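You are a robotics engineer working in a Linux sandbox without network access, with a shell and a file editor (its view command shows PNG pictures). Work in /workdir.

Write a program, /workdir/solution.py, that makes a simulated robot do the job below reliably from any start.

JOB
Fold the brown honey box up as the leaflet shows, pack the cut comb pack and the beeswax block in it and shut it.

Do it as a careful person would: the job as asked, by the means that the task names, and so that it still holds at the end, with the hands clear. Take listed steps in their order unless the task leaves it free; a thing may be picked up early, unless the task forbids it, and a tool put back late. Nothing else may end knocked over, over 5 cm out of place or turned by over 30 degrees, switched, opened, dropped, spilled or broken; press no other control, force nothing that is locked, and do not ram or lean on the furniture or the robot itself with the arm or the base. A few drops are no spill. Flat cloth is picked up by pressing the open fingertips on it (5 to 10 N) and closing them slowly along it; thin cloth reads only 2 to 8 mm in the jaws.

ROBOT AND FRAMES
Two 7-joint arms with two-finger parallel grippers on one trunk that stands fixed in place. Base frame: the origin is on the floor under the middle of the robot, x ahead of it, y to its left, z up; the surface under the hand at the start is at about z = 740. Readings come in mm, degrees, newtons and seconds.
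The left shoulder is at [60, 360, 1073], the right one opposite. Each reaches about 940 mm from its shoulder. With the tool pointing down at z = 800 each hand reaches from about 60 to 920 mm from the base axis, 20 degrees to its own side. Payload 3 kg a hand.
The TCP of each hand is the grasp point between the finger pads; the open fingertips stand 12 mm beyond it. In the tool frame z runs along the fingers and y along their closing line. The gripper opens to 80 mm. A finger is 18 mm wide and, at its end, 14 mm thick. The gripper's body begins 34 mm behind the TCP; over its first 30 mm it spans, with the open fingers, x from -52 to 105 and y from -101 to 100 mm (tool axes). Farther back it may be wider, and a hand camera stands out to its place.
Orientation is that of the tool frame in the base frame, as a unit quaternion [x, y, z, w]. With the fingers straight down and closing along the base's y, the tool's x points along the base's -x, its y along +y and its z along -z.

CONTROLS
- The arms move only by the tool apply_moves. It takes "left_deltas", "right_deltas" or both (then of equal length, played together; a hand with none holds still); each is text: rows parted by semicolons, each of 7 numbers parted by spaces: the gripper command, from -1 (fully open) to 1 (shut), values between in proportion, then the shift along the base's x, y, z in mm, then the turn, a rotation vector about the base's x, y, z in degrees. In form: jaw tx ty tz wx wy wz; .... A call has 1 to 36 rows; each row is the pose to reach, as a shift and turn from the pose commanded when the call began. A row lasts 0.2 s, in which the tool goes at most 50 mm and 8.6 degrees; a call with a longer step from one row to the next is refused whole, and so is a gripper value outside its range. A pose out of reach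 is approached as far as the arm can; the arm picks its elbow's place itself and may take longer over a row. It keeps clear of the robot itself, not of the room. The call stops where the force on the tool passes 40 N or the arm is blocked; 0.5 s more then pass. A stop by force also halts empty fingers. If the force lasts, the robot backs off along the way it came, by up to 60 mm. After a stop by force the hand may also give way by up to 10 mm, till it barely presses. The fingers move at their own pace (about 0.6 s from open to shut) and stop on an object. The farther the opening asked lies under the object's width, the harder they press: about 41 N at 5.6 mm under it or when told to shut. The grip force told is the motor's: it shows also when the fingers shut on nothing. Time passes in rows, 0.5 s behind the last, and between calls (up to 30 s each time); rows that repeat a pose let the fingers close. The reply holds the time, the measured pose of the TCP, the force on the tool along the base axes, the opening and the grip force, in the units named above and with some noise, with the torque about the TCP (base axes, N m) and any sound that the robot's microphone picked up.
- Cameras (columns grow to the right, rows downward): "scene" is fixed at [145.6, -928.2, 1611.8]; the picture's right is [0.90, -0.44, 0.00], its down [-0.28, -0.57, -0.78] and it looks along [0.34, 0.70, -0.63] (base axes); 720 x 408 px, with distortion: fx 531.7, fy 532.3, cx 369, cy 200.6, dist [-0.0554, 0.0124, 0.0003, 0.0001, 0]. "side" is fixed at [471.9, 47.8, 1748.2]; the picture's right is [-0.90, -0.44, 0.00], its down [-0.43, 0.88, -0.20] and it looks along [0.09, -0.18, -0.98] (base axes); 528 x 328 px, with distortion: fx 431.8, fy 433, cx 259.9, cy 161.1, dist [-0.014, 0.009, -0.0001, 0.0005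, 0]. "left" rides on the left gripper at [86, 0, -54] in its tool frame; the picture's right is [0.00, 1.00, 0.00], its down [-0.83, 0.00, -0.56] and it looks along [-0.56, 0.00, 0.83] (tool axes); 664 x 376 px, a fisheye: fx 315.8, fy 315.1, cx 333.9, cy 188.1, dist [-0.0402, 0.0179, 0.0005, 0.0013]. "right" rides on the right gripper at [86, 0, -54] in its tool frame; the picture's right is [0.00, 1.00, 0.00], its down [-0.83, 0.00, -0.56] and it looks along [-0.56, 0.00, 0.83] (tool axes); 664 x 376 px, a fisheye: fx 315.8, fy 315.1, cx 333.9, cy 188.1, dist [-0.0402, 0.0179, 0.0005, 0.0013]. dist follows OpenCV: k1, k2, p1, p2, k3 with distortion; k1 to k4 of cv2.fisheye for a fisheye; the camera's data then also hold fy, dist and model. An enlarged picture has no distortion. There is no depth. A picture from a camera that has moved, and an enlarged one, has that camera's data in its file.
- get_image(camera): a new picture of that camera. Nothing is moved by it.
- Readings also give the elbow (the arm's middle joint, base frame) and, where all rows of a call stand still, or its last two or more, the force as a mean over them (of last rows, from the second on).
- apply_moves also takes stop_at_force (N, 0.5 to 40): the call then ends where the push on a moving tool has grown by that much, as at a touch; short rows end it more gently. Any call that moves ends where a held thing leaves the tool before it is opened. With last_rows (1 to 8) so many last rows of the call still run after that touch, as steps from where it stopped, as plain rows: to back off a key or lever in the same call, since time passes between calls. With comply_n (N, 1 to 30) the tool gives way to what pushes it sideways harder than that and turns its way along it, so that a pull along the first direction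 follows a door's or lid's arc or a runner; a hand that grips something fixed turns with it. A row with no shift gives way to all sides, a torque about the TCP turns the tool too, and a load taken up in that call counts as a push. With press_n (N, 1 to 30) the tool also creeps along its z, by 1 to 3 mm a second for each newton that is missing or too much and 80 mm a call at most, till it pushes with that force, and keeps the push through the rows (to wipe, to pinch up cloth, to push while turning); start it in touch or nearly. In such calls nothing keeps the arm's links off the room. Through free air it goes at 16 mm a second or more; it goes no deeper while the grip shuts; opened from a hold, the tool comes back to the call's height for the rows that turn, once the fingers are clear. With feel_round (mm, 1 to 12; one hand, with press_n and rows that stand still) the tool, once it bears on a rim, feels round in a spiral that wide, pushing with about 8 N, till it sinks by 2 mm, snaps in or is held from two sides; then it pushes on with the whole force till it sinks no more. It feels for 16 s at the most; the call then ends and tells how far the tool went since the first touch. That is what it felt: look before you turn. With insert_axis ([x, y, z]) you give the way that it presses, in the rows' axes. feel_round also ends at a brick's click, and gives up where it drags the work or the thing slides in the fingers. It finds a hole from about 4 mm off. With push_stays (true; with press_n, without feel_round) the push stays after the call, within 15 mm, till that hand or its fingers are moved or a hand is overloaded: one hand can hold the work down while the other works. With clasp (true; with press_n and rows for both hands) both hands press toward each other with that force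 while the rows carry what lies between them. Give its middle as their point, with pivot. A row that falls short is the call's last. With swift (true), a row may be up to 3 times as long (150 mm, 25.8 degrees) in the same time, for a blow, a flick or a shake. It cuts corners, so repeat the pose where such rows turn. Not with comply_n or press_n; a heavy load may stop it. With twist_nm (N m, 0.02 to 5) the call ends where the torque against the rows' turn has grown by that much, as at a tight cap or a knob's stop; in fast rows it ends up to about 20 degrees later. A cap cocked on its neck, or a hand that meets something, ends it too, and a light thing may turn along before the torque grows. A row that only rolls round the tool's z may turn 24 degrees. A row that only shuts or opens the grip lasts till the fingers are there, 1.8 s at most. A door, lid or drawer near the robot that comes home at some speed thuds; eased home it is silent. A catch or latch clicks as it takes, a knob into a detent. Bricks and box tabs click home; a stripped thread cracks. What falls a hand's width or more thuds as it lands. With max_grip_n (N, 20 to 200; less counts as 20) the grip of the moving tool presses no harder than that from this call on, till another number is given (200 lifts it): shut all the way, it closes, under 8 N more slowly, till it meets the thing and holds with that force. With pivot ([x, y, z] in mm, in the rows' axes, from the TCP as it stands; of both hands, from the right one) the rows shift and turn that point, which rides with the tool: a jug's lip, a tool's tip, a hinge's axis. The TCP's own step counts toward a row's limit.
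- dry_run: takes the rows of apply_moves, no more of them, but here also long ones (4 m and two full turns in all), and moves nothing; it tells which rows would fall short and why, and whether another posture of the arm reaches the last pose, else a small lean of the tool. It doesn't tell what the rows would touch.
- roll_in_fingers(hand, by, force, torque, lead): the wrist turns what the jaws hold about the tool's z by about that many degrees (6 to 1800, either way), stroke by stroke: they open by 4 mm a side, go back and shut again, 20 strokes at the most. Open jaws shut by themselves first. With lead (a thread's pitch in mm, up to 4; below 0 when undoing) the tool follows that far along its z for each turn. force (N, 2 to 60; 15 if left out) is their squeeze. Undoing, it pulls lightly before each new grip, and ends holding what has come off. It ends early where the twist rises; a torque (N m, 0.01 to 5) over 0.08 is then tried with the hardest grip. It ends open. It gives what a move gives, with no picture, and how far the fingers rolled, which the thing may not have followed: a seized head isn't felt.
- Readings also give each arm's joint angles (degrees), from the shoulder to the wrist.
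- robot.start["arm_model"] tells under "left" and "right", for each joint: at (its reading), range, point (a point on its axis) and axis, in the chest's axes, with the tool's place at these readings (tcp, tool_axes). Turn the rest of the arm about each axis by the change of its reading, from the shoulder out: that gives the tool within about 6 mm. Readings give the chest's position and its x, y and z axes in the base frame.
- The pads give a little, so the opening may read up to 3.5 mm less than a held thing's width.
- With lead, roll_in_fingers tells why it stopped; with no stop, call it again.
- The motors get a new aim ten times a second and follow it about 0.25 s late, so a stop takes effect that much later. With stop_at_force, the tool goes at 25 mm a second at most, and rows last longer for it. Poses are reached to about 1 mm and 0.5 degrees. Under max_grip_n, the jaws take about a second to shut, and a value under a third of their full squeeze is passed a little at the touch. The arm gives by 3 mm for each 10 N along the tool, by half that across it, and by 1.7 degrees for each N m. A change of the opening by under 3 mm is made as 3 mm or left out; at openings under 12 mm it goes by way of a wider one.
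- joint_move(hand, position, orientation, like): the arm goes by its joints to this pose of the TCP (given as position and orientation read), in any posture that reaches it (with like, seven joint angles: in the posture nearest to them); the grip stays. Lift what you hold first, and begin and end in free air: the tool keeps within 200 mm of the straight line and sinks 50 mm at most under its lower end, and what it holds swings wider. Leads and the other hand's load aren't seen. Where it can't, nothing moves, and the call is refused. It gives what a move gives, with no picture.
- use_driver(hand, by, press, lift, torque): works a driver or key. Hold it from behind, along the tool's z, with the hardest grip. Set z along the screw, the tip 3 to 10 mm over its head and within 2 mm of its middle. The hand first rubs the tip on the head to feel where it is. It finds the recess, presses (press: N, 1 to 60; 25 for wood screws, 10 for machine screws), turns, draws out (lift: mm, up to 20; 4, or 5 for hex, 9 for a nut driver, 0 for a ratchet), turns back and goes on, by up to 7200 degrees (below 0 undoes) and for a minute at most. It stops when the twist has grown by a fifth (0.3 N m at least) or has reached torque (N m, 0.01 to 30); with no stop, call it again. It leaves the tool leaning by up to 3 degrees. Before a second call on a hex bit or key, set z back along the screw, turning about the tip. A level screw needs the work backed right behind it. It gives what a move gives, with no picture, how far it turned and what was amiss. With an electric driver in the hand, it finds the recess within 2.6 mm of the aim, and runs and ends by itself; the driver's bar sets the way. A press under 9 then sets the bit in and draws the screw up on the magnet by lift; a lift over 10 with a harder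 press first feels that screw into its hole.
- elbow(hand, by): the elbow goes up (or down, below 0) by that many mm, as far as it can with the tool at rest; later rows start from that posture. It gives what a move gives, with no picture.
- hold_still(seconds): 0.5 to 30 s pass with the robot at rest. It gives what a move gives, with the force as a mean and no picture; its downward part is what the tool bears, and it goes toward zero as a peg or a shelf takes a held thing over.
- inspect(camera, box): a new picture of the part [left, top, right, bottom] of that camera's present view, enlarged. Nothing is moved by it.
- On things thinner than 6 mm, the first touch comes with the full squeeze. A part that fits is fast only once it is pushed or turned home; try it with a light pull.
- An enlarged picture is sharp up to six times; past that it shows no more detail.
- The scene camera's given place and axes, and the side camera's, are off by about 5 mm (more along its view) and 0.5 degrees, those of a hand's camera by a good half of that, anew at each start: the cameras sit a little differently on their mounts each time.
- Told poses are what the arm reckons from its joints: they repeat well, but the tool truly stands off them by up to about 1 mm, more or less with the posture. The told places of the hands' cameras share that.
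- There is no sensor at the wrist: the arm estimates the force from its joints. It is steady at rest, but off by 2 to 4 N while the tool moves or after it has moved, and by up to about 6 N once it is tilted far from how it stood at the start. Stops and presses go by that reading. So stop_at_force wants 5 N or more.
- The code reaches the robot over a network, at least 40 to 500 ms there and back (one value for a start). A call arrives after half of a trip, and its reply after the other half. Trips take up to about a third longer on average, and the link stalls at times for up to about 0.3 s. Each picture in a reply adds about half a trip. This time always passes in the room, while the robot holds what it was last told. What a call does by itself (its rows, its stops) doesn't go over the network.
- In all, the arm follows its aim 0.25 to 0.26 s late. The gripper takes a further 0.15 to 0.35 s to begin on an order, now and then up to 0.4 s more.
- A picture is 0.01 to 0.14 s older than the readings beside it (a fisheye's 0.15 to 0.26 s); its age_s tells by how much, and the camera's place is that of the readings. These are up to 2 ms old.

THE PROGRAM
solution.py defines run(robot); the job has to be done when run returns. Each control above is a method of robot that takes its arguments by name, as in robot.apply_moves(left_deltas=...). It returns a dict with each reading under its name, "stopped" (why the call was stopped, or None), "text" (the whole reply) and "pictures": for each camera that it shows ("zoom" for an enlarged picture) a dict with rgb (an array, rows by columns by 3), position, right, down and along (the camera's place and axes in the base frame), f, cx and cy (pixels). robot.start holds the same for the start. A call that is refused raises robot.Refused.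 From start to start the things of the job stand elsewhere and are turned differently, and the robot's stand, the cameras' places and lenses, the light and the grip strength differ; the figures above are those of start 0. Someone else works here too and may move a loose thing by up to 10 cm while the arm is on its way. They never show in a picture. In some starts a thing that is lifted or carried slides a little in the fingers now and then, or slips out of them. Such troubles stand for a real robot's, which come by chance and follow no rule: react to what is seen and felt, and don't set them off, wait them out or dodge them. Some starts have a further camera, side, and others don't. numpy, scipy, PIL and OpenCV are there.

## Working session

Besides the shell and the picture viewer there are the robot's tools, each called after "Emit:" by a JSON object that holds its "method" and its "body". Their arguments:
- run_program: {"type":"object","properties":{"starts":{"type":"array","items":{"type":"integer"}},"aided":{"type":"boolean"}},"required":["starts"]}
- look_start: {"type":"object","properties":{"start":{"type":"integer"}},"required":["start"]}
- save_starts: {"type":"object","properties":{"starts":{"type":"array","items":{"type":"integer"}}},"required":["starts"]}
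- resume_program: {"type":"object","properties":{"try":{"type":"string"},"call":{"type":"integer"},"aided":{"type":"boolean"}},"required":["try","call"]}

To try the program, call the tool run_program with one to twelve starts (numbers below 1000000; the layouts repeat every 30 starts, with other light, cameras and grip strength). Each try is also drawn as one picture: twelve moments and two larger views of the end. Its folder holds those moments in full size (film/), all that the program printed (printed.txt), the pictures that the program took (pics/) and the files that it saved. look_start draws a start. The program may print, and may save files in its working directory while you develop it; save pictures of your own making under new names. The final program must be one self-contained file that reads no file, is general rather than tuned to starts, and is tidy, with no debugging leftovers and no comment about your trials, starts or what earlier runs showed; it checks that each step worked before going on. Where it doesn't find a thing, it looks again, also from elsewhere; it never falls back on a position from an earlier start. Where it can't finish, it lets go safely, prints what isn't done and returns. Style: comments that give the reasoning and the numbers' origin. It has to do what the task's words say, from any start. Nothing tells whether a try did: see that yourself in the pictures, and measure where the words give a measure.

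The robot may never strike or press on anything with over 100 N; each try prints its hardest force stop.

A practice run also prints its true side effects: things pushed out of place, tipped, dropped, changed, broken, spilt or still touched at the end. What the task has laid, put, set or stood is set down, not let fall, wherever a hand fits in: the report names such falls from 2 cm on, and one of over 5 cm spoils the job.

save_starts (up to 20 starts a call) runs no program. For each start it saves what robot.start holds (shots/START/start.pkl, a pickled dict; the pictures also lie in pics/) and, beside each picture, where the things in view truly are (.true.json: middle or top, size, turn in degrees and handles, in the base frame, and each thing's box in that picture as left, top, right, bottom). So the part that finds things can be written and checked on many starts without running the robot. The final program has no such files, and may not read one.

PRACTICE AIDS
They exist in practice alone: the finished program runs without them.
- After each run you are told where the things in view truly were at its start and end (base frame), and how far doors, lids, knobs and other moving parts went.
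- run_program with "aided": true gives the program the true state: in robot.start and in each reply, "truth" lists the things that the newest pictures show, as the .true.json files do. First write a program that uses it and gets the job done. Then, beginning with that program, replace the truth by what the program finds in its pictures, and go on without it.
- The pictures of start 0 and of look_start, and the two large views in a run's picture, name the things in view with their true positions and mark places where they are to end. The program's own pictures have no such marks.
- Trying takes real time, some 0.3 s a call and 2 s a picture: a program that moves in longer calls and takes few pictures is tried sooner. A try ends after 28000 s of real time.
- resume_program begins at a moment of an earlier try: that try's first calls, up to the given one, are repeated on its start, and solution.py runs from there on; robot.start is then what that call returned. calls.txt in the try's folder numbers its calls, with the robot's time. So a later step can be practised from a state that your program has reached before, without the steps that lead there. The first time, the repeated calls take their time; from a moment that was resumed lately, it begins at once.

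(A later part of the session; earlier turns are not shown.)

Emit:
{"method": "run_program", "body": {"starts": [130,160,126,156,106,107,108,109,110,111,112,113], "aided": true}}

```text
start 130: the program ran to its end; ended at 1623 s after 646 calls; force stops 0; side effects: none; picture: runs/076_start130/film.png
truly, at the start (base frame, mm): brown honey box middle [540.0, 205.0, 741.0], turned 62.0 degrees; cut comb pack middle [706.0, 337.0, 750.0], turned -136.0 degrees; brown honey box inside top [538.0, 205.0, 743.0], turned 62.0 degrees; beeswax block middle [474.0, -95.0, 748.0], turned -139.0 degrees; brown honey box left front ear middle [568.0, 78.0, 741.0], turned to -0.0 degrees (shut 90.0, open 0.0); brown honey box left side middle [493.0, 118.0, 741.0], turned to 0.0 degrees (shut 90.0, open 0.0); brown honey box right lid wing middle [437.0, 359.0, 741.0], turned to 0.0 degrees (shut 90.0, open 0.0); brown honey box right back ear middle [513.0, 330.0, 741.0], turned to 0.0 degrees (shut 90.0, open 0.0); brown honey box left back ear middle [420.0, 157.0, 741.0], turned to 0.0 degrees (shut 90.0, open 0.0); brown honey box right side middle [586.0, 291.0, 741.0], turned to -0.0 degrees (shut 90.0, open 0.0); brown honey box lid middle [397.0, 281.0, 741.0], turned to -0.0 degrees (shut 90.0, open 0.0); brown honey box front wall middle [613.0, 165.0, 741.0], turned to -0.0 degrees (shut 90.0, open 0.0); brown honey box wall top middle [635.0, 153.0, 741.0], turned to -0.0 degrees (shut 90.0, open 0.0); brown honey box back wall middle [466.0, 244.0, 741.0], turned to -0.0 degrees (shut 90.0, open 0.0); brown honey box inner wall middle [656.0, 142.0, 741.0], turned to -0.0 degrees (shut 90.0, open 0.0); brown honey box lid flap middle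 [333.0, 316.0, 741.0], turned to -0.0 degrees (shut 90.0, open 0.0)
truly, at the end (base frame, mm): brown honey box middle [544.0, -63.0, 741.0], turned -1.0 degrees; cut comb pack middle [506.0, -60.0, 753.0], turned -91.0 degrees; brown honey box inside top [544.0, -61.0, 743.0], turned -1.0 degrees; beeswax block middle [565.0, -59.0, 751.0], turned -91.0 degrees; brown honey box wall top middle [543.0, -121.0, 785.0], turned to 86.2 degrees (shut 90.0, open 0.0); brown honey box left front ear middle [493.0, -120.0, 763.0], turned to 89.5 degrees (shut 90.0, open 0.0); brown honey box front wall middle [543.0, -125.0, 763.0], turned to 89.3 degrees (shut 90.0, open 0.0); brown honey box inner wall middle [543.0, -118.0, 764.0], turned to 92.8 degrees (shut 90.0, open 0.0); brown honey box lid flap middle [543.0, -113.0, 765.0], turned to 85.4 degrees (shut 90.0, open 0.0); brown honey box right front ear middle [592.0, -122.0, 763.0], turned to 89.5 degrees (shut 90.0, open 0.0); brown honey box left side middle [467.0, -61.0, 763.0], turned to 89.6 degrees (shut 90.0, open 0.0)
truly, parts that move: brown honey box left front ear turns from 90 (shut) to 0 (open) degrees: -0 at the start, -27.8 to 146.8 on the way, 89.5 at the end; brown honey box left side turns from 90 (shut) to 0 (open) degrees: 0 at the start, 0 to 148.6 on the way, 89.6 at the end; brown honey box right lid wing turns from 90 (shut) to 0 (open) degrees: 0 at the start, 0 to 155.1 on the way, 90.6 at the end; brown honey box right back ear turns from 90 (shut) to 0 (open) degrees: 0 at the start, -27.6 to 150.3 on the way, 89.3 at the end; brown honey box left back ear turns from 90 (shut) to 0 (open) degrees: 0 at the start, -28.3 to 142.1 on the way, 89.3 at the end; brown honey box right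 side turns from 90 (shut) to 0 (open) degrees: -0 at the start, -0 to 148 on the way, 89.6 at the end; brown honey box lid turns from 90 (shut) to 0 (open) degrees: -0 at the start, -2.2 to 94.2 on the way, 94.2 at the end; brown honey box front wall turns from 90 (shut) to 0 (open) degrees: -0 at the start, -0.1 to 94 on the way, 89.3 at the end
The box is folded, packed and shut.

start 160: the program ran to its end; ended at 1595 s after 613 calls; force stops 2, the hardest at 40 N; side effects: none; picture: runs/076_start160/film.png
truly, at the start (base frame, mm): brown honey box middle [540.0, 205.0, 741.0], turned 62.0 degrees; cut comb pack middle [706.0, 337.0, 750.0], turned -136.0 degrees; brown honey box inside top [538.0, 205.0, 743.0], turned 62.0 degrees; beeswax block middle [474.0, -95.0, 748.0], turned -139.0 degrees; brown honey box right back ear middle [513.0, 330.0, 741.0], turned to 0.0 degrees (shut 90.0, open 0.0); brown honey box right lid wing middle [437.0, 359.0, 741.0], turned to 0.0 degrees (shut 90.0, open 0.0); brown honey box right side middle [586.0, 291.0, 741.0], turned to -0.0 degrees (shut 90.0, open 0.0); brown honey box back wall middle [466.0, 244.0, 741.0], turned to -0.0 degrees (shut 90.0, open 0.0); brown honey box lid middle [397.0, 281.0, 741.0], turned to -0.0 degrees (shut 90.0, open 0.0); brown honey box right front ear middle [661.0, 250.0, 741.0], turned to -0.0 degrees (shut 90.0, open 0.0); brown honey box lid flap middle [333.0, 316.0, 741.0], turned to -0.0 degrees (shut 90.0, open 0.0); brown honey box left front ear middle [568.0, 78.0, 741.0], turned to -0.0 degrees (shut 90.0, open 0.0); brown honey box left side middle [493.0, 118.0, 741.0], turned to 0.0 degrees (shut 90.0, open 0.0); brown honey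 box front wall middle [613.0, 165.0, 741.0], turned to -0.0 degrees (shut 90.0, open 0.0); brown honey box left lid wing middle [354.0, 205.0, 741.0], turned to 0.0 degrees (shut 90.0, open 0.0); brown honey box left back ear middle [420.0, 157.0, 741.0], turned to 0.0 degrees (shut 90.0, open 0.0)
truly, at the end (base frame, mm): brown honey box middle [539.0, -67.0, 741.0], turned -1.0 degrees; cut comb pack middle [502.0, -62.0, 753.0], turned -91.0 degrees; brown honey box inside top [539.0, -65.0, 743.0], turned -1.0 degrees; beeswax block middle [560.0, -63.0, 751.0], turned -92.0 degrees; brown honey box wall top middle [538.0, -125.0, 785.0], turned to 84.7 degrees (shut 90.0, open 0.0); brown honey box left front ear middle [488.0, -124.0, 763.0], turned to 89.5 degrees (shut 90.0, open 0.0); brown honey box front wall middle [538.0, -129.0, 763.0], turned to 89.3 degrees (shut 90.0, open 0.0); brown honey box inner wall middle [538.0, -121.0, 764.0], turned to 94.3 degrees (shut 90.0, open 0.0); brown honey box lid flap middle [538.0, -117.0, 764.0], turned to 85.1 degrees (shut 90.0, open 0.0); brown honey box right front ear middle [587.0, -126.0, 763.0], turned to 89.5 degrees (shut 90.0, open 0.0); brown honey box left side middle [462.0, -65.0, 763.0], turned to 89.7 degrees (shut 90.0, open 0.0); brown honey box left lid wing middle [468.0, -61.0, 767.0], turned to 95.1 degrees (shut 90.0, open 0.0)
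truly, parts that move: brown honey box right back ear turns from 90 (shut) to 0 (open) degrees: 0 at the start, -25.4 to 148.3 on the way, 89.3 at the end; brown honey box right lid wing turns from 90 (shut) to 0 (open) degrees: 0 at the start, 0 to 161.5 on the way, 89.5 at the end; brown honey box right side turns from 90 (shut) to 0 (open) degrees: -0 at the start, -0 to 147.3 on the way, 89.6 at the end; brown honey box back wall turns from 90 (shut) to 0 (open) degrees: -0 at the start, -0.5 to 90.7 on the way, 87.2 at the end; brown honey box lid turns from 90 (shut) to 0 (open) degrees: -0 at the start, -2.1 to 94.4 on the way, 94.4 at the end; brown honey box right front ear turns from 90 (shut) to 0 (open) degrees: -0 at the start, -25 to 143.6 on the way, 89.5 at the end; brown honey box lid flap turns from 90 (shut) to 0 (open) degrees: -0 at the start, -0 to 116.5 on the way, 85.1 at the end; brown honey box left front ear turns from 90 (shut) to 0 (open) degrees: -0 at the start, -27.7 to 150.5 on the way, 89.5 at the end
lifting the left side: stopped in row 4 (left hand): the force on the tool passed its limit at 40 N (the readings are from after the stop); the commanded pose is now the measured one
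lifting the right side: stopped in row 3 (right hand): the force on the tool passed its limit at 40 N (the readings are from after the stop); the commanded pose is now the measured one
The box is folded, packed and shut.

start 126: the program ran to its end; ended at 1354 s after 588 calls; force stops 1, the hardest at 40 N; side effects: none; picture: runs/076_start126/film.png
truly, at the start (base frame, mm): brown honey box middle [562.0, 153.0, 741.0], turned 74.0 degrees; cut comb pack middle [342.0, 330.0, 750.0], turned -36.0 degrees; brown honey box inside top [560.0, 154.0, 743.0], turned 74.0 degrees; beeswax block middle [426.0, -185.0, 748.0], turned -56.0 degrees; brown honey box left front ear middle [618.0, 36.0, 741.0], turned to -0.0 degrees (shut 90.0, open 0.0); brown honey box left side middle [536.0, 59.0, 741.0], turned to 0.0 degrees (shut 90.0, open 0.0); brown honey box right back ear middle [509.0, 270.0, 741.0], turned to 0.0 degrees (shut 90.0, open 0.0); leaflet middle [851.0, -20.0, 873.0], turned -90.0 degrees; brown honey box right side middle [589.0, 248.0, 741.0], turned to 0.0 degrees (shut 90.0, open 0.0); brown honey box left back ear middle [456.0, 81.0, 741.0], turned to 0.0 degrees (shut 90.0, open 0.0); brown honey box right lid wing middle [428.0, 282.0, 741.0], turned to 0.0 degrees (shut 90.0, open 0.0); brown honey box right front ear middle [671.0, 225.0, 741.0], turned to -0.0 degrees (shut 90.0, open 0.0); brown honey box front wall middle [642.0, 131.0, 741.0], turned to -0.0 degrees (shut 90.0, open 0.0); brown honey box wall top middle [666.0, 124.0, 741.0], turned to -0.0 degrees (shut 90.0, open 0.0); brown honey box inner wall middle [690.0, 117.0, 741.0], turned to 0.0 degrees (shut 90.0, open 0.0); brown honey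 box back wall middle [482.0, 176.0, 741.0], turned to -0.0 degrees (shut 90.0, open 0.0)
truly, at the end (base frame, mm): brown honey box middle [460.0, -65.0, 741.0], turned 0.0 degrees; cut comb pack middle [423.0, -63.0, 753.0], turned -89.0 degrees; brown honey box inside top [460.0, -63.0, 743.0], turned 0.0 degrees; beeswax block middle [482.0, -60.0, 751.0], turned -89.0 degrees; brown honey box wall top middle [460.0, -123.0, 785.0], turned to 88.9 degrees (shut 90.0, open 0.0); brown honey box front wall middle [460.0, -127.0, 763.0], turned to 89.3 degrees (shut 90.0, open 0.0); brown honey box left front ear middle [411.0, -124.0, 763.0], turned to 89.5 degrees (shut 90.0, open 0.0); brown honey box inner wall middle [460.0, -119.0, 763.0], turned to 90.1 degrees (shut 90.0, open 0.0); brown honey box lid flap middle [460.0, -115.0, 766.0], turned to 85.9 degrees (shut 90.0, open 0.0); brown honey box right front ear middle [510.0, -123.0, 763.0], turned to 89.5 degrees (shut 90.0, open 0.0); brown honey box lid middle [460.0, -58.0, 784.0], turned to 93.6 degrees (shut 90.0, open 0.0); brown honey box left side middle [383.0, -65.0, 763.0], turned to 89.5 degrees (shut 90.0, open 0.0); brown honey box left lid wing middle [389.0, -61.0, 768.0], turned to 93.9 degrees (shut 90.0, open 0.0)
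truly, parts that move: brown honey box left front ear turns from 90 (shut) to 0 (open) degrees: -0 at the start, -30.5 to 148.6 on the way, 89.5 at the end; brown honey box left side turns from 90 (shut) to 0 (open) degrees: 0 at the start, 0 to 149.3 on the way, 89.5 at the end; brown honey box right back ear turns from 90 (shut) to 0 (open) degrees: 0 at the start, -26.6 to 154.7 on the way, 89.4 at the end; brown honey box right side turns from 90 (shut) to 0 (open) degrees: 0 at the start, 0 to 147.7 on the way, 89.7 at the end; brown honey box left back ear turns from 90 (shut) to 0 (open) degrees: 0 at the start, -31.2 to 154.2 on the way, 89.3 at the end; brown honey box right lid wing turns from 90 (shut) to 0 (open) degrees: 0 at the start, 0 to 159.9 on the way, 90.8 at the end; brown honey box right front ear turns from 90 (shut) to 0 (open) degrees: -0 at the start, -26.2 to 144 on the way, 89.5 at the end; brown honey box front wall turns from 90 (shut) to 0 (open) degrees: -0 at the start, -0.1 to 95.5 on the way, 89.3 at the end
lifting the left side: stopped in row 21 (left hand): the force on the tool passed its limit at 40 N (the readings are from after the stop); the commanded pose is now the measured one
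The box is folded, packed and shut.

start 156: the program ran to its end; ended at 1418 s after 577 calls; force stops 0; side effects: none; picture: runs/076_start156/film.png
truly, at the start (base frame, mm): brown honey box middle [562.0, 153.0, 741.0], turned 74.0 degrees; cut comb pack middle [342.0, 330.0, 750.0], turned -36.0 degrees; brown honey box inside top [560.0, 154.0, 743.0], turned 74.0 degrees; beeswax block middle [426.0, -185.0, 748.0], turned -56.0 degrees; leaflet middle [851.0, -20.0, 873.0], turned -90.0 degrees; brown honey box left front ear middle [618.0, 36.0, 741.0], turned to -0.0 degrees (shut 90.0, open 0.0); lid middle [920.0, -310.0, 832.0], turned -78.0 degrees; brown honey box right lid wing middle [428.0, 282.0, 741.0], turned to 0.0 degrees (shut 90.0, open 0.0); brown honey box left side middle [536.0, 59.0, 741.0], turned to 0.0 degrees (shut 90.0, open 0.0); brown honey box right back ear middle [509.0, 270.0, 741.0], turned to 0.0 degrees (shut 90.0, open 0.0); honey jar middle [920.0, -310.0, 788.0], turned -78.0 degrees; brown honey box inner wall middle [690.0, 117.0, 741.0], turned to 0.0 degrees (shut 90.0, open 0.0); brown honey box wall top middle [666.0, 124.0, 741.0], turned to -0.0 degrees (shut 90.0, open 0.0); brown honey box front wall middle [642.0, 131.0, 741.0], turned to -0.0 degrees (shut 90.0, open 0.0); brown honey box right side middle [589.0, 248.0, 741.0], turned to 0.0 degrees (shut 90.0, open 0.0); lid middle [900.0, -420.0, 832.0], turned -110.0 degrees
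truly, at the end (base frame, mm): brown honey box middle [453.0, -57.0, 741.0], turned 0.0 degrees; cut comb pack middle [416.0, -52.0, 753.0], turned -90.0 degrees; brown honey box inside top [453.0, -55.0, 743.0], turned 0.0 degrees; beeswax block middle [474.0, -54.0, 751.0], turned -89.0 degrees; brown honey box wall top middle [453.0, -115.0, 785.0], turned to 88.9 degrees (shut 90.0, open 0.0); brown honey box front wall middle [453.0, -119.0, 763.0], turned to 89.3 degrees (shut 90.0, open 0.0); brown honey box left front ear middle [404.0, -115.0, 763.0], turned to 89.5 degrees (shut 90.0, open 0.0); brown honey box inner wall middle [453.0, -111.0, 763.0], turned to 90.1 degrees (shut 90.0, open 0.0); brown honey box lid flap middle [453.0, -107.0, 767.0], turned to 86.2 degrees (shut 90.0, open 0.0); brown honey box right front ear middle [503.0, -115.0, 763.0], turned to 89.5 degrees (shut 90.0, open 0.0); brown honey box lid middle [453.0, -50.0, 784.0], turned to 93.3 degrees (shut 90.0, open 0.0)
truly, parts that move: brown honey box left front ear turns from 90 (shut) to 0 (open) degrees: -0 at the start, -31.5 to 149.3 on the way, 89.5 at the end; brown honey box right lid wing turns from 90 (shut) to 0 (open) degrees: 0 at the start, 0 to 159.2 on the way, 89.5 at the end; brown honey box left side turns from 90 (shut) to 0 (open) degrees: 0 at the start, 0 to 149.6 on the way, 89.5 at the end; brown honey box right back ear turns from 90 (shut) to 0 (open) degrees: 0 at the start, -27.2 to 153 on the way, 89.6 at the end; brown honey box inner wall turns from 90 (shut) to 0 (open) degrees: 0 at the start, -0.1 to 108.6 on the way, 90.1 at the end; brown honey box wall top turns from 90 (shut) to 0 (open) degrees: -0 at the start, -0.5 to 89.1 on the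 way, 88.9 at the end; brown honey box front wall turns from 90 (shut) to 0 (open) degrees: -0 at the start, -0 to 96.1 on the way, 89.3 at the end; brown honey box right side turns from 90 (shut) to 0 (open) degrees: 0 at the start, 0 to 147.9 on the way, 89.7 at the end
The box is folded, packed and shut.

start 106: the program ran to its end; ended at 1490 s after 632 calls; force stops 2, the hardest at 40 N; side effects: none; picture: runs/076_start106/film.png
truly, at the start (base frame, mm): brown honey box middle [535.0, 7.0, 741.0], turned 106.0 degrees; cut comb pack middle [579.0, 220.0, 750.0], turned -32.0 degrees; brown honey box inside top [533.0, 7.0, 743.0], turned 106.0 degrees; beeswax block middle [522.0, -169.0, 748.0], turned 171.0 degrees; brown honey box right front ear middle [591.0, 124.0, 741.0], turned to -0.0 degrees (shut 90.0, open 0.0); brown honey box left back ear middle [482.0, -109.0, 741.0], turned to 0.0 degrees (shut 90.0, open 0.0); brown honey box right side middle [509.0, 102.0, 741.0], turned to 0.0 degrees (shut 90.0, open 0.0); brown honey box left side middle [561.0, -87.0, 741.0], turned to -0.0 degrees (shut 90.0, open 0.0); brown honey box left lid wing middle [401.0, -121.0, 741.0], turned to 0.0 degrees (shut 90.0, open 0.0); brown honey box right back ear middle [429.0, 79.0, 741.0], turned to 0.0 degrees (shut 90.0, open 0.0); brown honey box left front ear middle [644.0, -64.0, 741.0], turned to -0.0 degrees (shut 90.0, open 0.0); brown honey box front wall middle [615.0, 29.0, 741.0], turned to -0.0 degrees (shut 90.0, open 0.0); brown honey box wall top middle [639.0, 36.0, 741.0], turned to -0.0 degrees (shut 90.0, open 0.0); brown honey box inner wall middle [663.0, 43.0, 741.0], turned to 0.0 degrees (shut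 90.0, open 0.0); brown honey box back wall middle [455.0, -15.0, 741.0], turned to -0.0 degrees (shut 90.0, open 0.0); brown honey box lid middle [380.0, -36.0, 741.0], turned to -0.0 degrees (shut 90.0, open 0.0)
truly, at the end (base frame, mm): brown honey box middle [542.0, -48.0, 741.0], turned 0.0 degrees; cut comb pack middle [506.0, -44.0, 753.0], turned -91.0 degrees; brown honey box inside top [542.0, -46.0, 743.0], turned 0.0 degrees; beeswax block middle [564.0, -43.0, 751.0], turned -90.0 degrees; brown honey box left front ear middle [492.0, -106.0, 763.0], turned to 89.5 degrees (shut 90.0, open 0.0); brown honey box wall top middle [542.0, -106.0, 785.0], turned to 87.5 degrees (shut 90.0, open 0.0); brown honey box front wall middle [542.0, -110.0, 763.0], turned to 89.3 degrees (shut 90.0, open 0.0); brown honey box inner wall middle [542.0, -102.0, 764.0], turned to 91.5 degrees (shut 90.0, open 0.0); brown honey box lid flap middle [542.0, -98.0, 766.0], turned to 85.8 degrees (shut 90.0, open 0.0); brown honey box right front ear middle [591.0, -106.0, 763.0], turned to 89.5 degrees (shut 90.0, open 0.0)
truly, parts that move: brown honey box right front ear turns from 90 (shut) to 0 (open) degrees: -0 at the start, -24.2 to 143.7 on the way, 89.5 at the end; brown honey box left back ear turns from 90 (shut) to 0 (open) degrees: 0 at the start, -32 to 154.2 on the way, 89.3 at the end; brown honey box right side turns from 90 (shut) to 0 (open) degrees: 0 at the start, 0 to 147 on the way, 89.7 at the end; brown honey box left side turns from 90 (shut) to 0 (open) degrees: -0 at the start, -0 to 149.6 on the way, 89.5 at the end; brown honey box left lid wing turns from 90 (shut) to 0 (open) degrees: 0 at the start, 0 to 164.4 on the way, 96 at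 the end; brown honey box right back ear turns from 90 (shut) to 0 (open) degrees: 0 at the start, -24.6 to 153.5 on the way, 89.6 at the end; brown honey box left front ear turns from 90 (shut) to 0 (open) degrees: -0 at the start, -31.4 to 150.2 on the way, 89.5 at the end; brown honey box front wall turns from 90 (shut) to 0 (open) degrees: -0 at the start, -0 to 95.8 on the way, 89.3 at the end
setting the comb pack aside: no grip on the comb pack
lifting the left side: stopped in row 4 (right hand): the force on the tool passed its limit at 40 N (the readings are from after the stop); the commanded pose is now the measured one
folding the flap: stopped in row 8 (left hand): the force on the tool passed its limit at 40 N (the readings are from after the stop); the commanded pose is now the measured one
packing the wax block: stopped in row 9 (right hand): the held thing left the tool; the commanded pose is now the measured one
The box is folded, packed and shut.

start 107: the program ran to its end; ended at 1365 s after 589 calls; force stops 0; side effects: none; picture: runs/076_start107/film.png
truly, at the start (base frame, mm): brown honey box middle [425.0, 59.0, 741.0], turned -109.0 degrees; cut comb pack middle [515.0, 274.0, 750.0], turned 113.0 degrees; brown honey box inside top [427.0, 58.0, 743.0], turned -109.0 degrees; beeswax block middle [465.0, -137.0, 748.0], turned -133.0 degrees; brown honey box left front ear middle [377.0, 180.0, 741.0], turned to -0.0 degrees (shut 90.0, open 0.0); brown honey box left side middle [458.0, 152.0, 741.0], turned to 0.0 degrees (shut 90.0, open 0.0); brown honey box right lid wing middle [550.0, -78.0, 741.0], turned to 0.0 degrees (shut 90.0, open 0.0); brown honey box right back ear middle [470.0, -61.0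, 741.0], turned to 0.0 degrees (shut 90.0, open 0.0); brown honey box left back ear middle [535.0, 124.0, 741.0], turned to 0.0 degrees (shut 90.0, open 0.0); brown honey box right side middle [392.0, -34.0, 741.0], turned to 0.0 degrees (shut 90.0, open 0.0); brown honey box lid middle [577.0, 5.0, 741.0], turned to -0.0 degrees (shut 90.0, open 0.0); brown honey box back wall middle [503.0, 31.0, 741.0], turned to -0.0 degrees (shut 90.0, open 0.0); brown honey box front wall middle [346.0, 87.0, 741.0], turned to -0.0 degrees (shut 90.0, open 0.0); brown honey box wall top middle [323.0, 95.0, 741.0], turned to -0.0 degrees (shut 90.0, open 0.0); brown honey box lid flap middle [646.0, -19.0, 741.0], turned to 0.0 degrees (shut 90.0, open 0.0); brown honey box inner wall middle [300.0, 103.0, 741.0], turned to 0.0 degrees (shut 90.0, open 0.0)
truly, at the end (base frame, mm): brown honey box middle [465.0, -68.0, 741.0], turned 0.0 degrees; cut comb pack middle [428.0, -65.0, 753.0], turned 91.0 degrees; brown honey box inside top [465.0, -66.0, 743.0], turned 0.0 degrees; beeswax block middle [487.0, -63.0, 751.0], turned -90.0 degrees; brown honey box wall top middle [465.0, -126.0, 785.0], turned to 87.9 degrees (shut 90.0, open 0.0); brown honey box front wall middle [465.0, -129.0, 763.0], turned to 89.3 degrees (shut 90.0, open 0.0); brown honey box left front ear middle [416.0, -126.0, 763.0], turned to 89.5 degrees (shut 90.0, open 0.0); brown honey box inner wall middle [465.0, -122.0, 764.0], turned to 91.2 degrees (shut 90.0, open 0.0); brown honey box lid flap middle [465.0, -118.0, 765.0], turned to 85.4 degrees (shut 90.0, open 0.0); brown honey box right front ear middle [515.0, -126.0, 763.0], turned to 89.5 degrees (shut 90.0, open 0.0); brown honey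 box lid middle [465.0, -61.0, 783.0], turned to 94.1 degrees (shut 90.0, open 0.0); brown honey box left side middle [389.0, -67.0, 763.0], turned to 89.7 degrees (shut 90.0, open 0.0); brown honey box left lid wing middle [394.0, -63.0, 767.0], turned to 94.4 degrees (shut 90.0, open 0.0)
truly, parts that move: brown honey box left front ear turns from 90 (shut) to 0 (open) degrees: -0 at the start, -30.9 to 150.7 on the way, 89.5 at the end; brown honey box left side turns from 90 (shut) to 0 (open) degrees: 0 at the start, 0 to 149.4 on the way, 89.7 at the end; brown honey box right lid wing turns from 90 (shut) to 0 (open) degrees: 0 at the start, 0 to 158.9 on the way, 89.6 at the end; brown honey box right back ear turns from 90 (shut) to 0 (open) degrees: 0 at the start, -26.4 to 153.5 on the way, 89.5 at the end; brown honey box left back ear turns from 90 (shut) to 0 (open) degrees: 0 at the start, -31.5 to 156.5 on the way, 89.3 at the end; brown honey box right side turns from 90 (shut) to 0 (open) degrees: 0 at the start, 0 to 147.6 on the way, 89.7 at the end; brown honey box lid turns from 90 (shut) to 0 (open) degrees: -0 at the start, -2 to 94.1 on the way, 94.1 at the end; brown honey box back wall turns from 90 (shut) to 0 (open) degrees: -0 at the start, -0.4 to 90.7 on the way, 87.2 at the end
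The box is folded, packed and shut.

start 108: the program ran to its end; ended at 1633 s after 624 calls; force stops 0; side effects: none; picture: runs/076_start108/film.png
truly, at the start (base frame, mm): brown honey box middle [451.0, -31.0, 741.0], turned -81.0 degrees; cut comb pack middle [480.0, 271.0, 750.0], turned 0.0 degrees; brown honey box inside top [453.0, -30.0, 743.0], turned -81.0 degrees; beeswax block middle [431.0, -219.0, 748.0], turned -26.0 degrees; brown honey box left back ear middle [518.0, 78.0, 741.0], turned to 0.0 degrees (shut 90.0, open 0.0); brown honey box left side middle [436.0, 66.0, 741.0], turned to 0.0 degrees (shut 90.0, open 0.0); brown honey box left lid wing middle [600.0, 81.0, 741.0], turned to 0.0 degrees (shut 90.0, open 0.0); brown honey box right side middle [466.0, -128.0, 741.0], turned to 0.0 degrees (shut 90.0, open 0.0); brown honey box right back ear middle [547.0, -115.0, 741.0], turned to 0.0 degrees (shut 90.0, open 0.0); brown honey box left front ear middle [352.0, 54.0, 741.0], turned to -0.0 degrees (shut 90.0, open 0.0); brown honey box right front ear middle [381.0, -140.0, 741.0], turned to -0.0 degrees (shut 90.0, open 0.0); brown honey box back wall middle [533.0, -18.0, 741.0], turned to -0.0 degrees (shut 90.0, open 0.0); brown honey box lid middle [610.0, -7.0, 741.0], turned to -0.0 degrees (shut 90.0, open 0.0); brown honey box right lid wing middle [626.0, -93.0, 741.0], turned to 0.0 degrees (shut 90.0, open 0.0); brown honey box front wall middle [369.0, -43.0, 741.0], turned to -0.0 degrees (shut 90.0, open 0.0); brown honey box lid flap middle [683.0, 4.0, 741.0], turned to 0.0 degrees (shut 90.0, open 0.0)
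truly, at the end (base frame, mm): brown honey box middle [471.0, -66.0, 741.0], turned 1.0 degrees; cut comb pack middle [433.0, -62.0, 753.0], turned -89.0 degrees; brown honey box inside top [471.0, -64.0, 743.0], turned 1.0 degrees; beeswax block middle [492.0, -61.0, 751.0], turned -89.0 degrees; brown honey box wall top middle [471.0, -125.0, 785.0], turned to 88.5 degrees (shut 90.0, open 0.0); brown honey box left front ear middle [422.0, -125.0, 763.0], turned to 89.5 degrees (shut 90.0, open 0.0); brown honey box front wall middle [472.0, -128.0, 763.0], turned to 89.3 degrees (shut 90.0, open 0.0); brown honey box inner wall middle [471.0, -121.0, 763.0], turned to 90.5 degrees (shut 90.0, open 0.0); brown honey box lid flap middle [471.0, -116.0, 767.0], turned to 86.2 degrees (shut 90.0, open 0.0); brown honey box right front ear middle [521.0, -124.0, 763.0], turned to 89.5 degrees (shut 90.0, open 0.0); brown honey box lid middle [471.0, -59.0, 784.0], turned to 93.2 degrees (shut 90.0, open 0.0); brown honey box left side middle [394.0, -67.0, 763.0], turned to 89.5 degrees (shut 90.0, open 0.0); brown honey box left lid wing middle [400.0, -63.0, 768.0], turned to 96.1 degrees (shut 90.0, open 0.0)
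truly, parts that move: brown honey box left back ear turns from 90 (shut) to 0 (open) degrees: 0 at the start, -30.2 to 152 on the way, 89.3 at the end; brown honey box left side turns from 90 (shut) to 0 (open) degrees: 0 at the start, 0 to 149.1 on the way, 89.5 at the end; brown honey box left lid wing turns from 90 (shut) to 0 (open) degrees: 0 at the start, 0 to 164.2 on the way, 96.1 at the end; brown honey box right side turns from 90 (shut) to 0 (open) degrees: 0 at the start, 0 to 147.1 on the way, 89.5 at the end; brown honey box right back ear turns from 90 (shut) to 0 (open) degrees: 0 at the start, -25 to 153.9 on the way, 89.4 at the end; brown honey box left front ear turns from 90 (shut) to 0 (open) degrees: -0 at the start, -29.5 to 151.5 on the way, 89.5 at the end; brown honey box right front ear turns from 90 (shut) to 0 (open) degrees: -0 at the start, -24.6 to 141.9 on the way, 89.5 at the end; brown honey box back wall turns from 90 (shut) to 0 (open) degrees: -0 at the start, -0.3 to 90.6 on the way, 87.1 at the end
The box is folded, packed and shut.

start 109: the program ran to its end; ended at 1430 s after 603 calls; force stops 0; side effects: none; picture: runs/076_start109/film.png
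truly, at the start (base frame, mm): brown honey box middle [438.0, 25.0, 741.0], turned -111.0 degrees; cut comb pack middle [588.0, 242.0, 750.0], turned 56.0 degrees; brown honey box inside top [439.0, 24.0, 743.0], turned -111.0 degrees; beeswax block middle [435.0, -240.0, 748.0], turned 111.0 degrees; brown honey box right lid wing middle [558.0, -116.0, 741.0], turned to 0.0 degrees (shut 90.0, open 0.0); brown honey box right back ear middle [479.0, -96.0, 741.0], turned to 0.0 degrees (shut 90.0, open 0.0); brown honey box left side middle [473.0, 117.0, 741.0], turned to 0.0 degrees (shut 90.0, open 0.0); brown honey box left back ear middle [550.0, 86.0, 741.0], turned to 0.0 degrees (shut 90.0, open 0.0); brown honey box right side middle [402.0, -66.0, 741.0], turned to 0.0 degrees (shut 90.0, open 0.0); brown honey box left front ear middle [394.0, 147.0, 741.0], turned to -0.0 degrees (shut 90.0, open 0.0); brown honey box left lid wing middle [622.0, 47.0, 741.0], turned to 0.0 degrees (shut 90.0, open 0.0); brown honey box lid middle [588.0, -33.0, 741.0], turned to -0.0 degrees (shut 90.0, open 0.0); brown honey box back wall middle [515.0, -5.0, 741.0], turned to -0.0 degrees (shut 90.0, open 0.0); brown honey box lid flap middle [656.0, -60.0, 741.0], turned to 0.0 degrees (shut 90.0, open 0.0); brown honey box right front ear middle [323.0, -35.0, 741.0], turned to -0.0 degrees (shut 90.0, open 0.0); ball of twine middle [860.0, 510.0, 775.0], turned -90.0 degrees
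truly, at the end (base frame, mm): brown honey box middle [471.0, -65.0, 741.0], turned 1.0 degrees; cut comb pack middle [434.0, -63.0, 753.0], turned 91.0 degrees; brown honey box inside top [471.0, -63.0, 743.0], turned 1.0 degrees; beeswax block middle [492.0, -58.0, 751.0], turned 91.0 degrees; brown honey box wall top middle [473.0, -123.0, 785.0], turned to 85.7 degrees (shut 90.0, open 0.0); brown honey box left front ear middle [423.0, -124.0, 763.0], turned to 89.5 degrees (shut 90.0, open 0.0); brown honey box front wall middle [473.0, -127.0, 763.0], turned to 89.3 degrees (shut 90.0, open 0.0); brown honey box inner wall middle [472.0, -120.0, 764.0], turned to 93.3 degrees (shut 90.0, open 0.0); brown honey box lid flap middle [472.0, -115.0, 767.0], turned to 86.4 degrees (shut 90.0, open 0.0); brown honey box right front ear middle [522.0, -122.0, 763.0], turned to 89.5 degrees (shut 90.0, open 0.0); brown honey box lid middle [471.0, -58.0, 784.0], turned to 93.0 degrees (shut 90.0, open 0.0); brown honey box left side middle [395.0, -66.0, 763.0], turned to 89.5 degrees (shut 90.0, open 0.0); brown honey box left lid wing middle [401.0, -62.0, 769.0], turned to 95.8 degrees (shut 90.0, open 0.0)
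truly, parts that move: brown honey box right lid wing turns from 90 (shut) to 0 (open) degrees: 0 at the start, 0 to 160.1 on the way, 87.5 at the end; brown honey box right back ear turns from 90 (shut) to 0 (open) degrees: 0 at the start, -24.6 to 151.8 on the way, 89.4 at the end; brown honey box left side turns from 90 (shut) to 0 (open) degrees: 0 at the start, 0 to 148.5 on the way, 89.5 at the end; brown honey box left back ear turns from 90 (shut) to 0 (open) degrees: 0 at the start, -28.1 to 154.5 on the way, 89.3 at the end; brown honey box right side turns from 90 (shut) to 0 (open) degrees: 0 at the start, 0 to 147 on the way, 89.8 at the end; brown honey box left front ear turns from 90 (shut) to 0 (open) degrees: -0 at the start, -27.8 to 149.4 on the way, 89.5 at the end; brown honey box left lid wing turns from 90 (shut) to 0 (open) degrees: 0 at the start, 0 to 164.1 on the way, 95.8 at the end; brown honey box lid turns from 90 (shut) to 0 (open) degrees: -0 at the start, -2.1 to 93 on the way, 93 at the end
The box is folded, packed and shut.

start 110: the program ran to its end; ended at 1355 s after 594 calls; force stops 0; side effects: none; picture: runs/076_start110/film.png
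truly, at the start (base frame, mm): brown honey box middle [379.0, -36.0, 741.0], turned -113.0 degrees; cut comb pack middle [481.0, 194.0, 750.0], turned 172.0 degrees; brown honey box inside top [380.0, -37.0, 743.0], turned -113.0 degrees; beeswax block middle [341.0, -330.0, 748.0], turned -169.0 degrees; brown honey box left back ear middle [493.0, 22.0, 741.0], turned to 0.0 degrees (shut 90.0, open 0.0); brown honey box left side middle [417.0, 54.0, 741.0], turned to 0.0 degrees (shut 90.0, open 0.0); brown honey box left lid wing middle [564.0, -19.0, 741.0], turned to 0.0 degrees (shut 90.0, open 0.0); brown honey box left front ear middle [338.0, 87.0, 741.0], turned to -0.0 degrees (shut 90.0, open 0.0); brown honey box back wall middle [456.0, -69.0, 741.0], turned to -0.0 degrees (shut 90.0, open 0.0); brown honey box lid middle [528.0, -99.0, 741.0], turned to -0.0 degrees (shut 90.0, open 0.0); brown honey box front wall middle [302.0, -4.0, 741.0], turned to -0.0 degrees (shut 90.0, open 0.0); brown honey box right lid wing middle [496.0, -181.0, 741.0], turned to 0.0 degrees (shut 90.0, open 0.0); brown honey box wall top middle [279.0, 5.0, 741.0], turned to -0.0 degrees (shut 90.0, open 0.0); leaflet middle [798.0, -21.0, 873.0], turned -86.0 degrees; brown honey box inner wall middle [256.0, 15.0, 741.0], turned to 0.0 degrees (shut 90.0, open 0.0); brown honey box lid flap middle [595.0, -127.0, 741.0], turned to 0.0 degrees (shut 90.0, open 0.0)
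truly, at the end (base frame, mm): brown honey box middle [488.0, -62.0, 741.0], turned 4.0 degrees; cut comb pack middle [450.0, -61.0, 753.0], turned 94.0 degrees; brown honey box inside top [488.0, -61.0, 743.0], turned 4.0 degrees; beeswax block middle [508.0, -54.0, 751.0], turned -86.0 degrees; brown honey box wall top middle [492.0, -121.0, 785.0], turned to 85.2 degrees (shut 90.0, open 0.0); brown honey box left front ear middle [443.0, -124.0, 763.0], turned to 89.5 degrees (shut 90.0, open 0.0); brown honey box front wall middle [492.0, -124.0, 763.0], turned to 89.3 degrees (shut 90.0, open 0.0); brown honey box inner wall middle [492.0, -117.0, 764.0], turned to 93.8 degrees (shut 90.0, open 0.0); brown honey box lid flap middle [492.0, -112.0, 767.0], turned to 86.3 degrees (shut 90.0, open 0.0); brown honey box right front ear middle [541.0, -117.0, 763.0], turned to 89.5 degrees (shut 90.0, open 0.0); brown honey box left side middle [412.0, -67.0, 763.0], turned to 89.5 degrees (shut 90.0, open 0.0); brown honey box left lid wing middle [417.0, -62.0, 768.0], turned to 93.3 degrees (shut 90.0, open 0.0); brown honey box lid middle [488.0, -55.0, 784.0], turned to 93.2 degrees (shut 90.0, open 0.0)
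truly, parts that move: brown honey box left back ear turns from 90 (shut) to 0 (open) degrees: 0 at the start, -28.3 to 152.6 on the way, 89.3 at the end; brown honey box left side turns from 90 (shut) to 0 (open) degrees: 0 at the start, 0 to 148.6 on the way, 89.5 at the end; brown honey box left lid wing turns from 90 (shut) to 0 (open) degrees: 0 at the start, 0 to 160.5 on the way, 93.3 at the end; brown honey box left front ear turns from 90 (shut) to 0 (open) degrees: -0 at the start, -27.8 to 150.4 on the way, 89.5 at the end; brown honey box back wall turns from 90 (shut) to 0 (open) degrees: -0 at the start, -0.4 to 90.6 on the way, 87.1 at the end; brown honey box lid turns from 90 (shut) to 0 (open) degrees: -0 at the start, -1.9 to 93.2 on the way, 93.2 at the end; brown honey box front wall turns from 90 (shut) to 0 (open) degrees: -0 at the start, -0.1 to 95.6 on the way, 89.3 at the end; brown honey box right lid wing turns from 90 (shut) to 0 (open) degrees: 0 at the start, 0 to 162.7 on the way, 89.6 at the end
packing the wax block: stopped in row 6 (right hand): the held thing left the tool; the commanded pose is now the measured one
The box is folded, packed and shut.

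start 111: the program ran to its end; ended at 1343 s after 591 calls; force stops 0; side effects: none; picture: runs/076_start111/film.png
truly, at the start (base frame, mm): brown honey box middle [472.0, 45.0, 741.0], turned 102.0 degrees; cut comb pack middle [326.0, 191.0, 750.0], turned 67.0 degrees; brown honey box inside top [470.0, 45.0, 743.0], turned 102.0 degrees; beeswax block middle [379.0, -202.0, 748.0], turned 102.0 degrees; brown honey box right side middle [451.0, 141.0, 741.0], turned to 0.0 degrees (shut 90.0, open 0.0); brown honey box right front ear middle [535.0, 159.0, 741.0], turned to -0.0 degrees (shut 90.0, open 0.0); brown honey box right back ear middle [371.0, 124.0, 741.0], turned to 0.0 degrees (shut 90.0, open 0.0); brown honey box front wall middle [553.0, 62.0, 741.0], turned to -0.0 degrees (shut 90.0, open 0.0); brown honey box wall top middle [577.0, 68.0, 741.0], turned to -0.0 degrees (shut 90.0, open 0.0); brown honey box inner wall middle [601.0, 73.0, 741.0], turned to 0.0 degrees (shut 90.0, open 0.0); brown honey box back wall middle [390.0, 28.0, 741.0], turned to -0.0 degrees (shut 90.0, open 0.0); brown honey box right lid wing middle [293.0, 98.0, 741.0], turned to 0.0 degrees (shut 90.0, open 0.0); brown honey box left front ear middle [575.0, -33.0, 741.0], turned to -0.0 degrees (shut 90.0, open 0.0); brown honey box left side middle [492.0, -51.0, 741.0], turned to 0.0 degrees (shut 90.0, open 0.0); brown honey box lid middle [314.0, 12.0, 741.0], turned to -0.0 degrees (shut 90.0, open 0.0); lid middle [870.0, -360.0, 832.0], turned -78.0 degrees
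truly, at the end (base frame, mm): brown honey box middle [455.0, -56.0, 741.0], turned -1.0 degrees; cut comb pack middle [420.0, -52.0, 753.0], turned 89.0 degrees; brown honey box inside top [455.0, -54.0, 743.0], turned -1.0 degrees; beeswax block middle [478.0, -51.0, 751.0], turned 88.0 degrees; brown honey box wall top middle [454.0, -114.0, 785.0], turned to 85.8 degrees (shut 90.0, open 0.0); brown honey box front wall middle [453.0, -117.0, 763.0], turned to 89.3 degrees (shut 90.0, open 0.0); brown honey box left front ear middle [404.0, -113.0, 763.0], turned to 89.5 degrees (shut 90.0, open 0.0); brown honey box inner wall middle [454.0, -110.0, 764.0], turned to 93.2 degrees (shut 90.0, open 0.0); brown honey box lid flap middle [454.0, -106.0, 766.0], turned to 86.0 degrees (shut 90.0, open 0.0); brown honey box right front ear middle [503.0, -115.0, 763.0], turned to 89.5 degrees (shut 90.0, open 0.0); brown honey box lid middle [455.0, -49.0, 784.0], turned to 93.5 degrees (shut 90.0, open 0.0)
truly, parts that move: brown honey box right side turns from 90 (shut) to 0 (open) degrees: 0 at the start, 0 to 147.2 on the way, 89.5 at the end; brown honey box right front ear turns from 90 (shut) to 0 (open) degrees: -0 at the start, -24.8 to 145.8 on the way, 89.5 at the end; brown honey box right back ear turns from 90 (shut) to 0 (open) degrees: 0 at the start, -25.2 to 153.8 on the way, 89.3 at the end; brown honey box front wall turns from 90 (shut) to 0 (open) degrees: -0 at the start, -0.1 to 96.4 on the way, 89.3 at the end; brown honey box wall top turns from 90 (shut) to 0 (open) degrees: -0 at the start, -0.5 to 87.6 on the way, 85.8 at the end; brown honey box inner wall turns from 90 (shut) to 0 (open) degrees: 0 at the start, -0.3 to 117.4 on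 the way, 93.2 at the end; brown honey box back wall turns from 90 (shut) to 0 (open) degrees: -0 at the start, -0.3 to 90.6 on the way, 87.1 at the end; brown honey box right lid wing turns from 90 (shut) to 0 (open) degrees: 0 at the start, 0 to 160.2 on the way, 95.5 at the end
The box is folded, packed and shut.

start 112: the program ran to its end; ended at 1480 s after 607 calls; force stops 0; side effects: none; picture: runs/076_start112/film.png
truly, at the start (base frame, mm): brown honey box middle [468.0, 85.0, 741.0], turned -79.0 degrees; cut comb pack middle [522.0, 446.0, 750.0], turned 14.0 degrees; brown honey box inside top [470.0, 86.0, 743.0], turned -79.0 degrees; beeswax block middle [469.0, -136.0, 748.0], turned -147.0 degrees; brown honey box right lid wing middle [646.0, 31.0, 741.0], turned to 0.0 degrees (shut 90.0, open 0.0); brown honey box right back ear middle [569.0, 6.0, 741.0], turned to 0.0 degrees (shut 90.0, open 0.0); brown honey box left side middle [449.0, 182.0, 741.0], turned to 0.0 degrees (shut 90.0, open 0.0); brown honey box left back ear middle [530.0, 198.0, 741.0], turned to 0.0 degrees (shut 90.0, open 0.0); brown honey box left front ear middle [366.0, 165.0, 741.0], turned to -0.0 degrees (shut 90.0, open 0.0); brown honey box lid middle [627.0, 117.0, 741.0], turned to -0.0 degrees (shut 90.0, open 0.0); brown honey box right side middle [488.0, -11.0, 741.0], turned to 0.0 degrees (shut 90.0, open 0.0); brown honey box left lid wing middle [612.0, 204.0, 741.0], turned to 0.0 degrees (shut 90.0, open 0.0); brown honey box back wall middle [550.0, 102.0, 741.0], turned to -0.0 degrees (shut 90.0, open 0.0); brown honey box lid flap middle [699.0, 131.0, 741.0], turned to 0.0 degrees (shut 90.0, open 0.0); leaflet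 middle [909.0, 113.0, 873.0], turned -91.0 degrees; brown honey box right front ear middle [404.0, -27.0, 741.0], turned to -0.0 degrees (shut 90.0, open 0.0)
truly, at the end (base frame, mm): brown honey box middle [488.0, -57.0, 741.0], turned 1.0 degrees; cut comb pack middle [451.0, -56.0, 753.0], turned 93.0 degrees; brown honey box inside top [488.0, -55.0, 743.0], turned 1.0 degrees; beeswax block middle [510.0, -51.0, 751.0], turned -89.0 degrees; brown honey box wall top middle [489.0, -115.0, 785.0], turned to 87.1 degrees (shut 90.0, open 0.0); brown honey box left front ear middle [440.0, -116.0, 763.0], turned to 89.5 degrees (shut 90.0, open 0.0); brown honey box front wall middle [489.0, -119.0, 763.0], turned to 89.3 degrees (shut 90.0, open 0.0); brown honey box inner wall middle [489.0, -111.0, 764.0], turned to 91.9 degrees (shut 90.0, open 0.0); brown honey box lid flap middle [489.0, -107.0, 766.0], turned to 85.7 degrees (shut 90.0, open 0.0); brown honey box right front ear middle [539.0, -114.0, 763.0], turned to 89.5 degrees (shut 90.0, open 0.0); brown honey box left side middle [412.0, -58.0, 763.0], turned to 89.5 degrees (shut 90.0, open 0.0)
truly, parts that move: brown honey box right lid wing turns from 90 (shut) to 0 (open) degrees: 0 at the start, 0 to 157.8 on the way, 90.1 at the end; brown honey box right back ear turns from 90 (shut) to 0 (open) degrees: 0 at the start, -24.8 to 154.8 on the way, 89.4 at the end; brown honey box left side turns from 90 (shut) to 0 (open) degrees: 0 at the start, 0 to 150.2 on the way, 89.5 at the end; brown honey box left back ear turns from 90 (shut) to 0 (open) degrees: 0 at the start, -34.6 to 150.9 on the way, 89.3 at the end; brown honey box left front ear turns from 90 (shut) to 0 (open) degrees: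 -0 at the start, -34 to 150.4 on the way, 89.5 at the end; brown honey box lid turns from 90 (shut) to 0 (open) degrees: -0 at the start, -2 to 93.8 on the way, 93.8 at the end; brown honey box right side turns from 90 (shut) to 0 (open) degrees: 0 at the start, 0 to 147.1 on the way, 89.6 at the end; brown honey box left lid wing turns from 90 (shut) to 0 (open) degrees: 0 at the start, 0 to 162.2 on the way, 94.6 at the end
The box is folded, packed and shut.

start 113: the program ran to its end; ended at 1504 s after 616 calls; force stops 0; side effects: none; picture: runs/076_start113/film.png
truly, at the start (base frame, mm): brown honey box middle [406.0, 117.0, 741.0], turned -151.0 degrees; cut comb pack middle [460.0, 320.0, 750.0], turned -146.0 degrees; brown honey box inside top [407.0, 116.0, 743.0], turned -151.0 degrees; beeswax block middle [314.0, -88.0, 748.0], turned 129.0 degrees; brown honey box lid flap middle [521.0, -88.0, 741.0], turned to 0.0 degrees (shut 90.0, open 0.0); brown honey box lid middle [485.0, -24.0, 741.0], turned to -0.0 degrees (shut 90.0, open 0.0); brown honey box right lid wing middle [409.0, -69.0, 741.0], turned to 0.0 degrees (shut 90.0, open 0.0); brown honey box left lid wing middle [563.0, 17.0, 741.0], turned to 0.0 degrees (shut 90.0, open 0.0); brown honey box back wall middle [447.0, 44.0, 741.0], turned to -0.0 degrees (shut 90.0, open 0.0); brown honey box right back ear middle [361.0, -3.0, 741.0], turned to 0.0 degrees (shut 90.0, open 0.0); brown honey box left back ear middle [532.0, 93.0, 741.0], turned to 0.0 degrees (shut 90.0, open 0.0); brown honey box left front ear middle [450.0, 239.0, 741.0], turned to -0.0 degrees (shut 90.0, open 0.0); brown honey box inner wall middle [341.0, 233.0, 741.0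], turned to 0.0 degrees (shut 90.0, open 0.0); brown honey box wall top middle [353.0, 212.0, 741.0], turned to -0.0 degrees (shut 90.0, open 0.0); brown honey box right side middle [320.0, 69.0, 741.0], turned to 0.0 degrees (shut 90.0, open 0.0); brown honey box front wall middle [366.0, 190.0, 741.0], turned to -0.0 degrees (shut 90.0, open 0.0)
truly, at the end (base frame, mm): brown honey box middle [478.0, -66.0, 741.0], turned 0.0 degrees; cut comb pack middle [440.0, -62.0, 753.0], turned -89.0 degrees; brown honey box inside top [478.0, -65.0, 743.0], turned 0.0 degrees; beeswax block middle [499.0, -61.0, 751.0], turned 89.0 degrees; brown honey box wall top middle [478.0, -125.0, 785.0], turned to 86.2 degrees (shut 90.0, open 0.0); brown honey box left front ear middle [428.0, -125.0, 763.0], turned to 89.5 degrees (shut 90.0, open 0.0); brown honey box front wall middle [478.0, -128.0, 763.0], turned to 89.3 degrees (shut 90.0, open 0.0); brown honey box inner wall middle [478.0, -121.0, 764.0], turned to 92.8 degrees (shut 90.0, open 0.0); brown honey box lid flap middle [478.0, -116.0, 766.0], turned to 85.9 degrees (shut 90.0, open 0.0); brown honey box right front ear middle [527.0, -124.0, 763.0], turned to 89.5 degrees (shut 90.0, open 0.0); brown honey box left side middle [401.0, -67.0, 763.0], turned to 89.5 degrees (shut 90.0, open 0.0); brown honey box lid middle [478.0, -59.0, 784.0], turned to 93.6 degrees (shut 90.0, open 0.0); brown honey box left lid wing middle [407.0, -62.0, 768.0], turned to 96.6 degrees (shut 90.0, open 0.0)
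truly, parts that move: brown honey box lid flap turns from 90 (shut) to 0 (open) degrees: 0 at the start, 0 to 125.3 on the way, 85.9 at the end; brown honey box lid turns from 90 (shut) to 0 (open) degrees: -0 at the start, -2 to 93.6 on the way, 93.6 at the end; brown honey box right lid wing turns from 90 (shut) to 0 (open) degrees: 0 at the start, 0 to 161.7 on the way, 87.9 at the end; brown honey box left lid wing turns from 90 (shut) to 0 (open) degrees: 0 at the start, 0 to 164.8 on the way, 96.6 at the end; brown honey box back wall turns from 90 (shut) to 0 (open) degrees: -0 at the start, -0.3 to 90.6 on the way, 87.1 at the end; brown honey box right back ear turns from 90 (shut) to 0 (open) degrees: 0 at the start, -26.7 to 153.7 on the way, 89.6 at the end; brown honey box left back ear turns from 90 (shut) to 0 (open) degrees: 0 at the start, -34 to 154 on the way, 89.3 at the end; brown honey box left front ear turns from 90 (shut) to 0 (open) degrees: -0 at the start, -33.4 to 146 on the way, 89.5 at the end
The box is folded, packed and shut.
```

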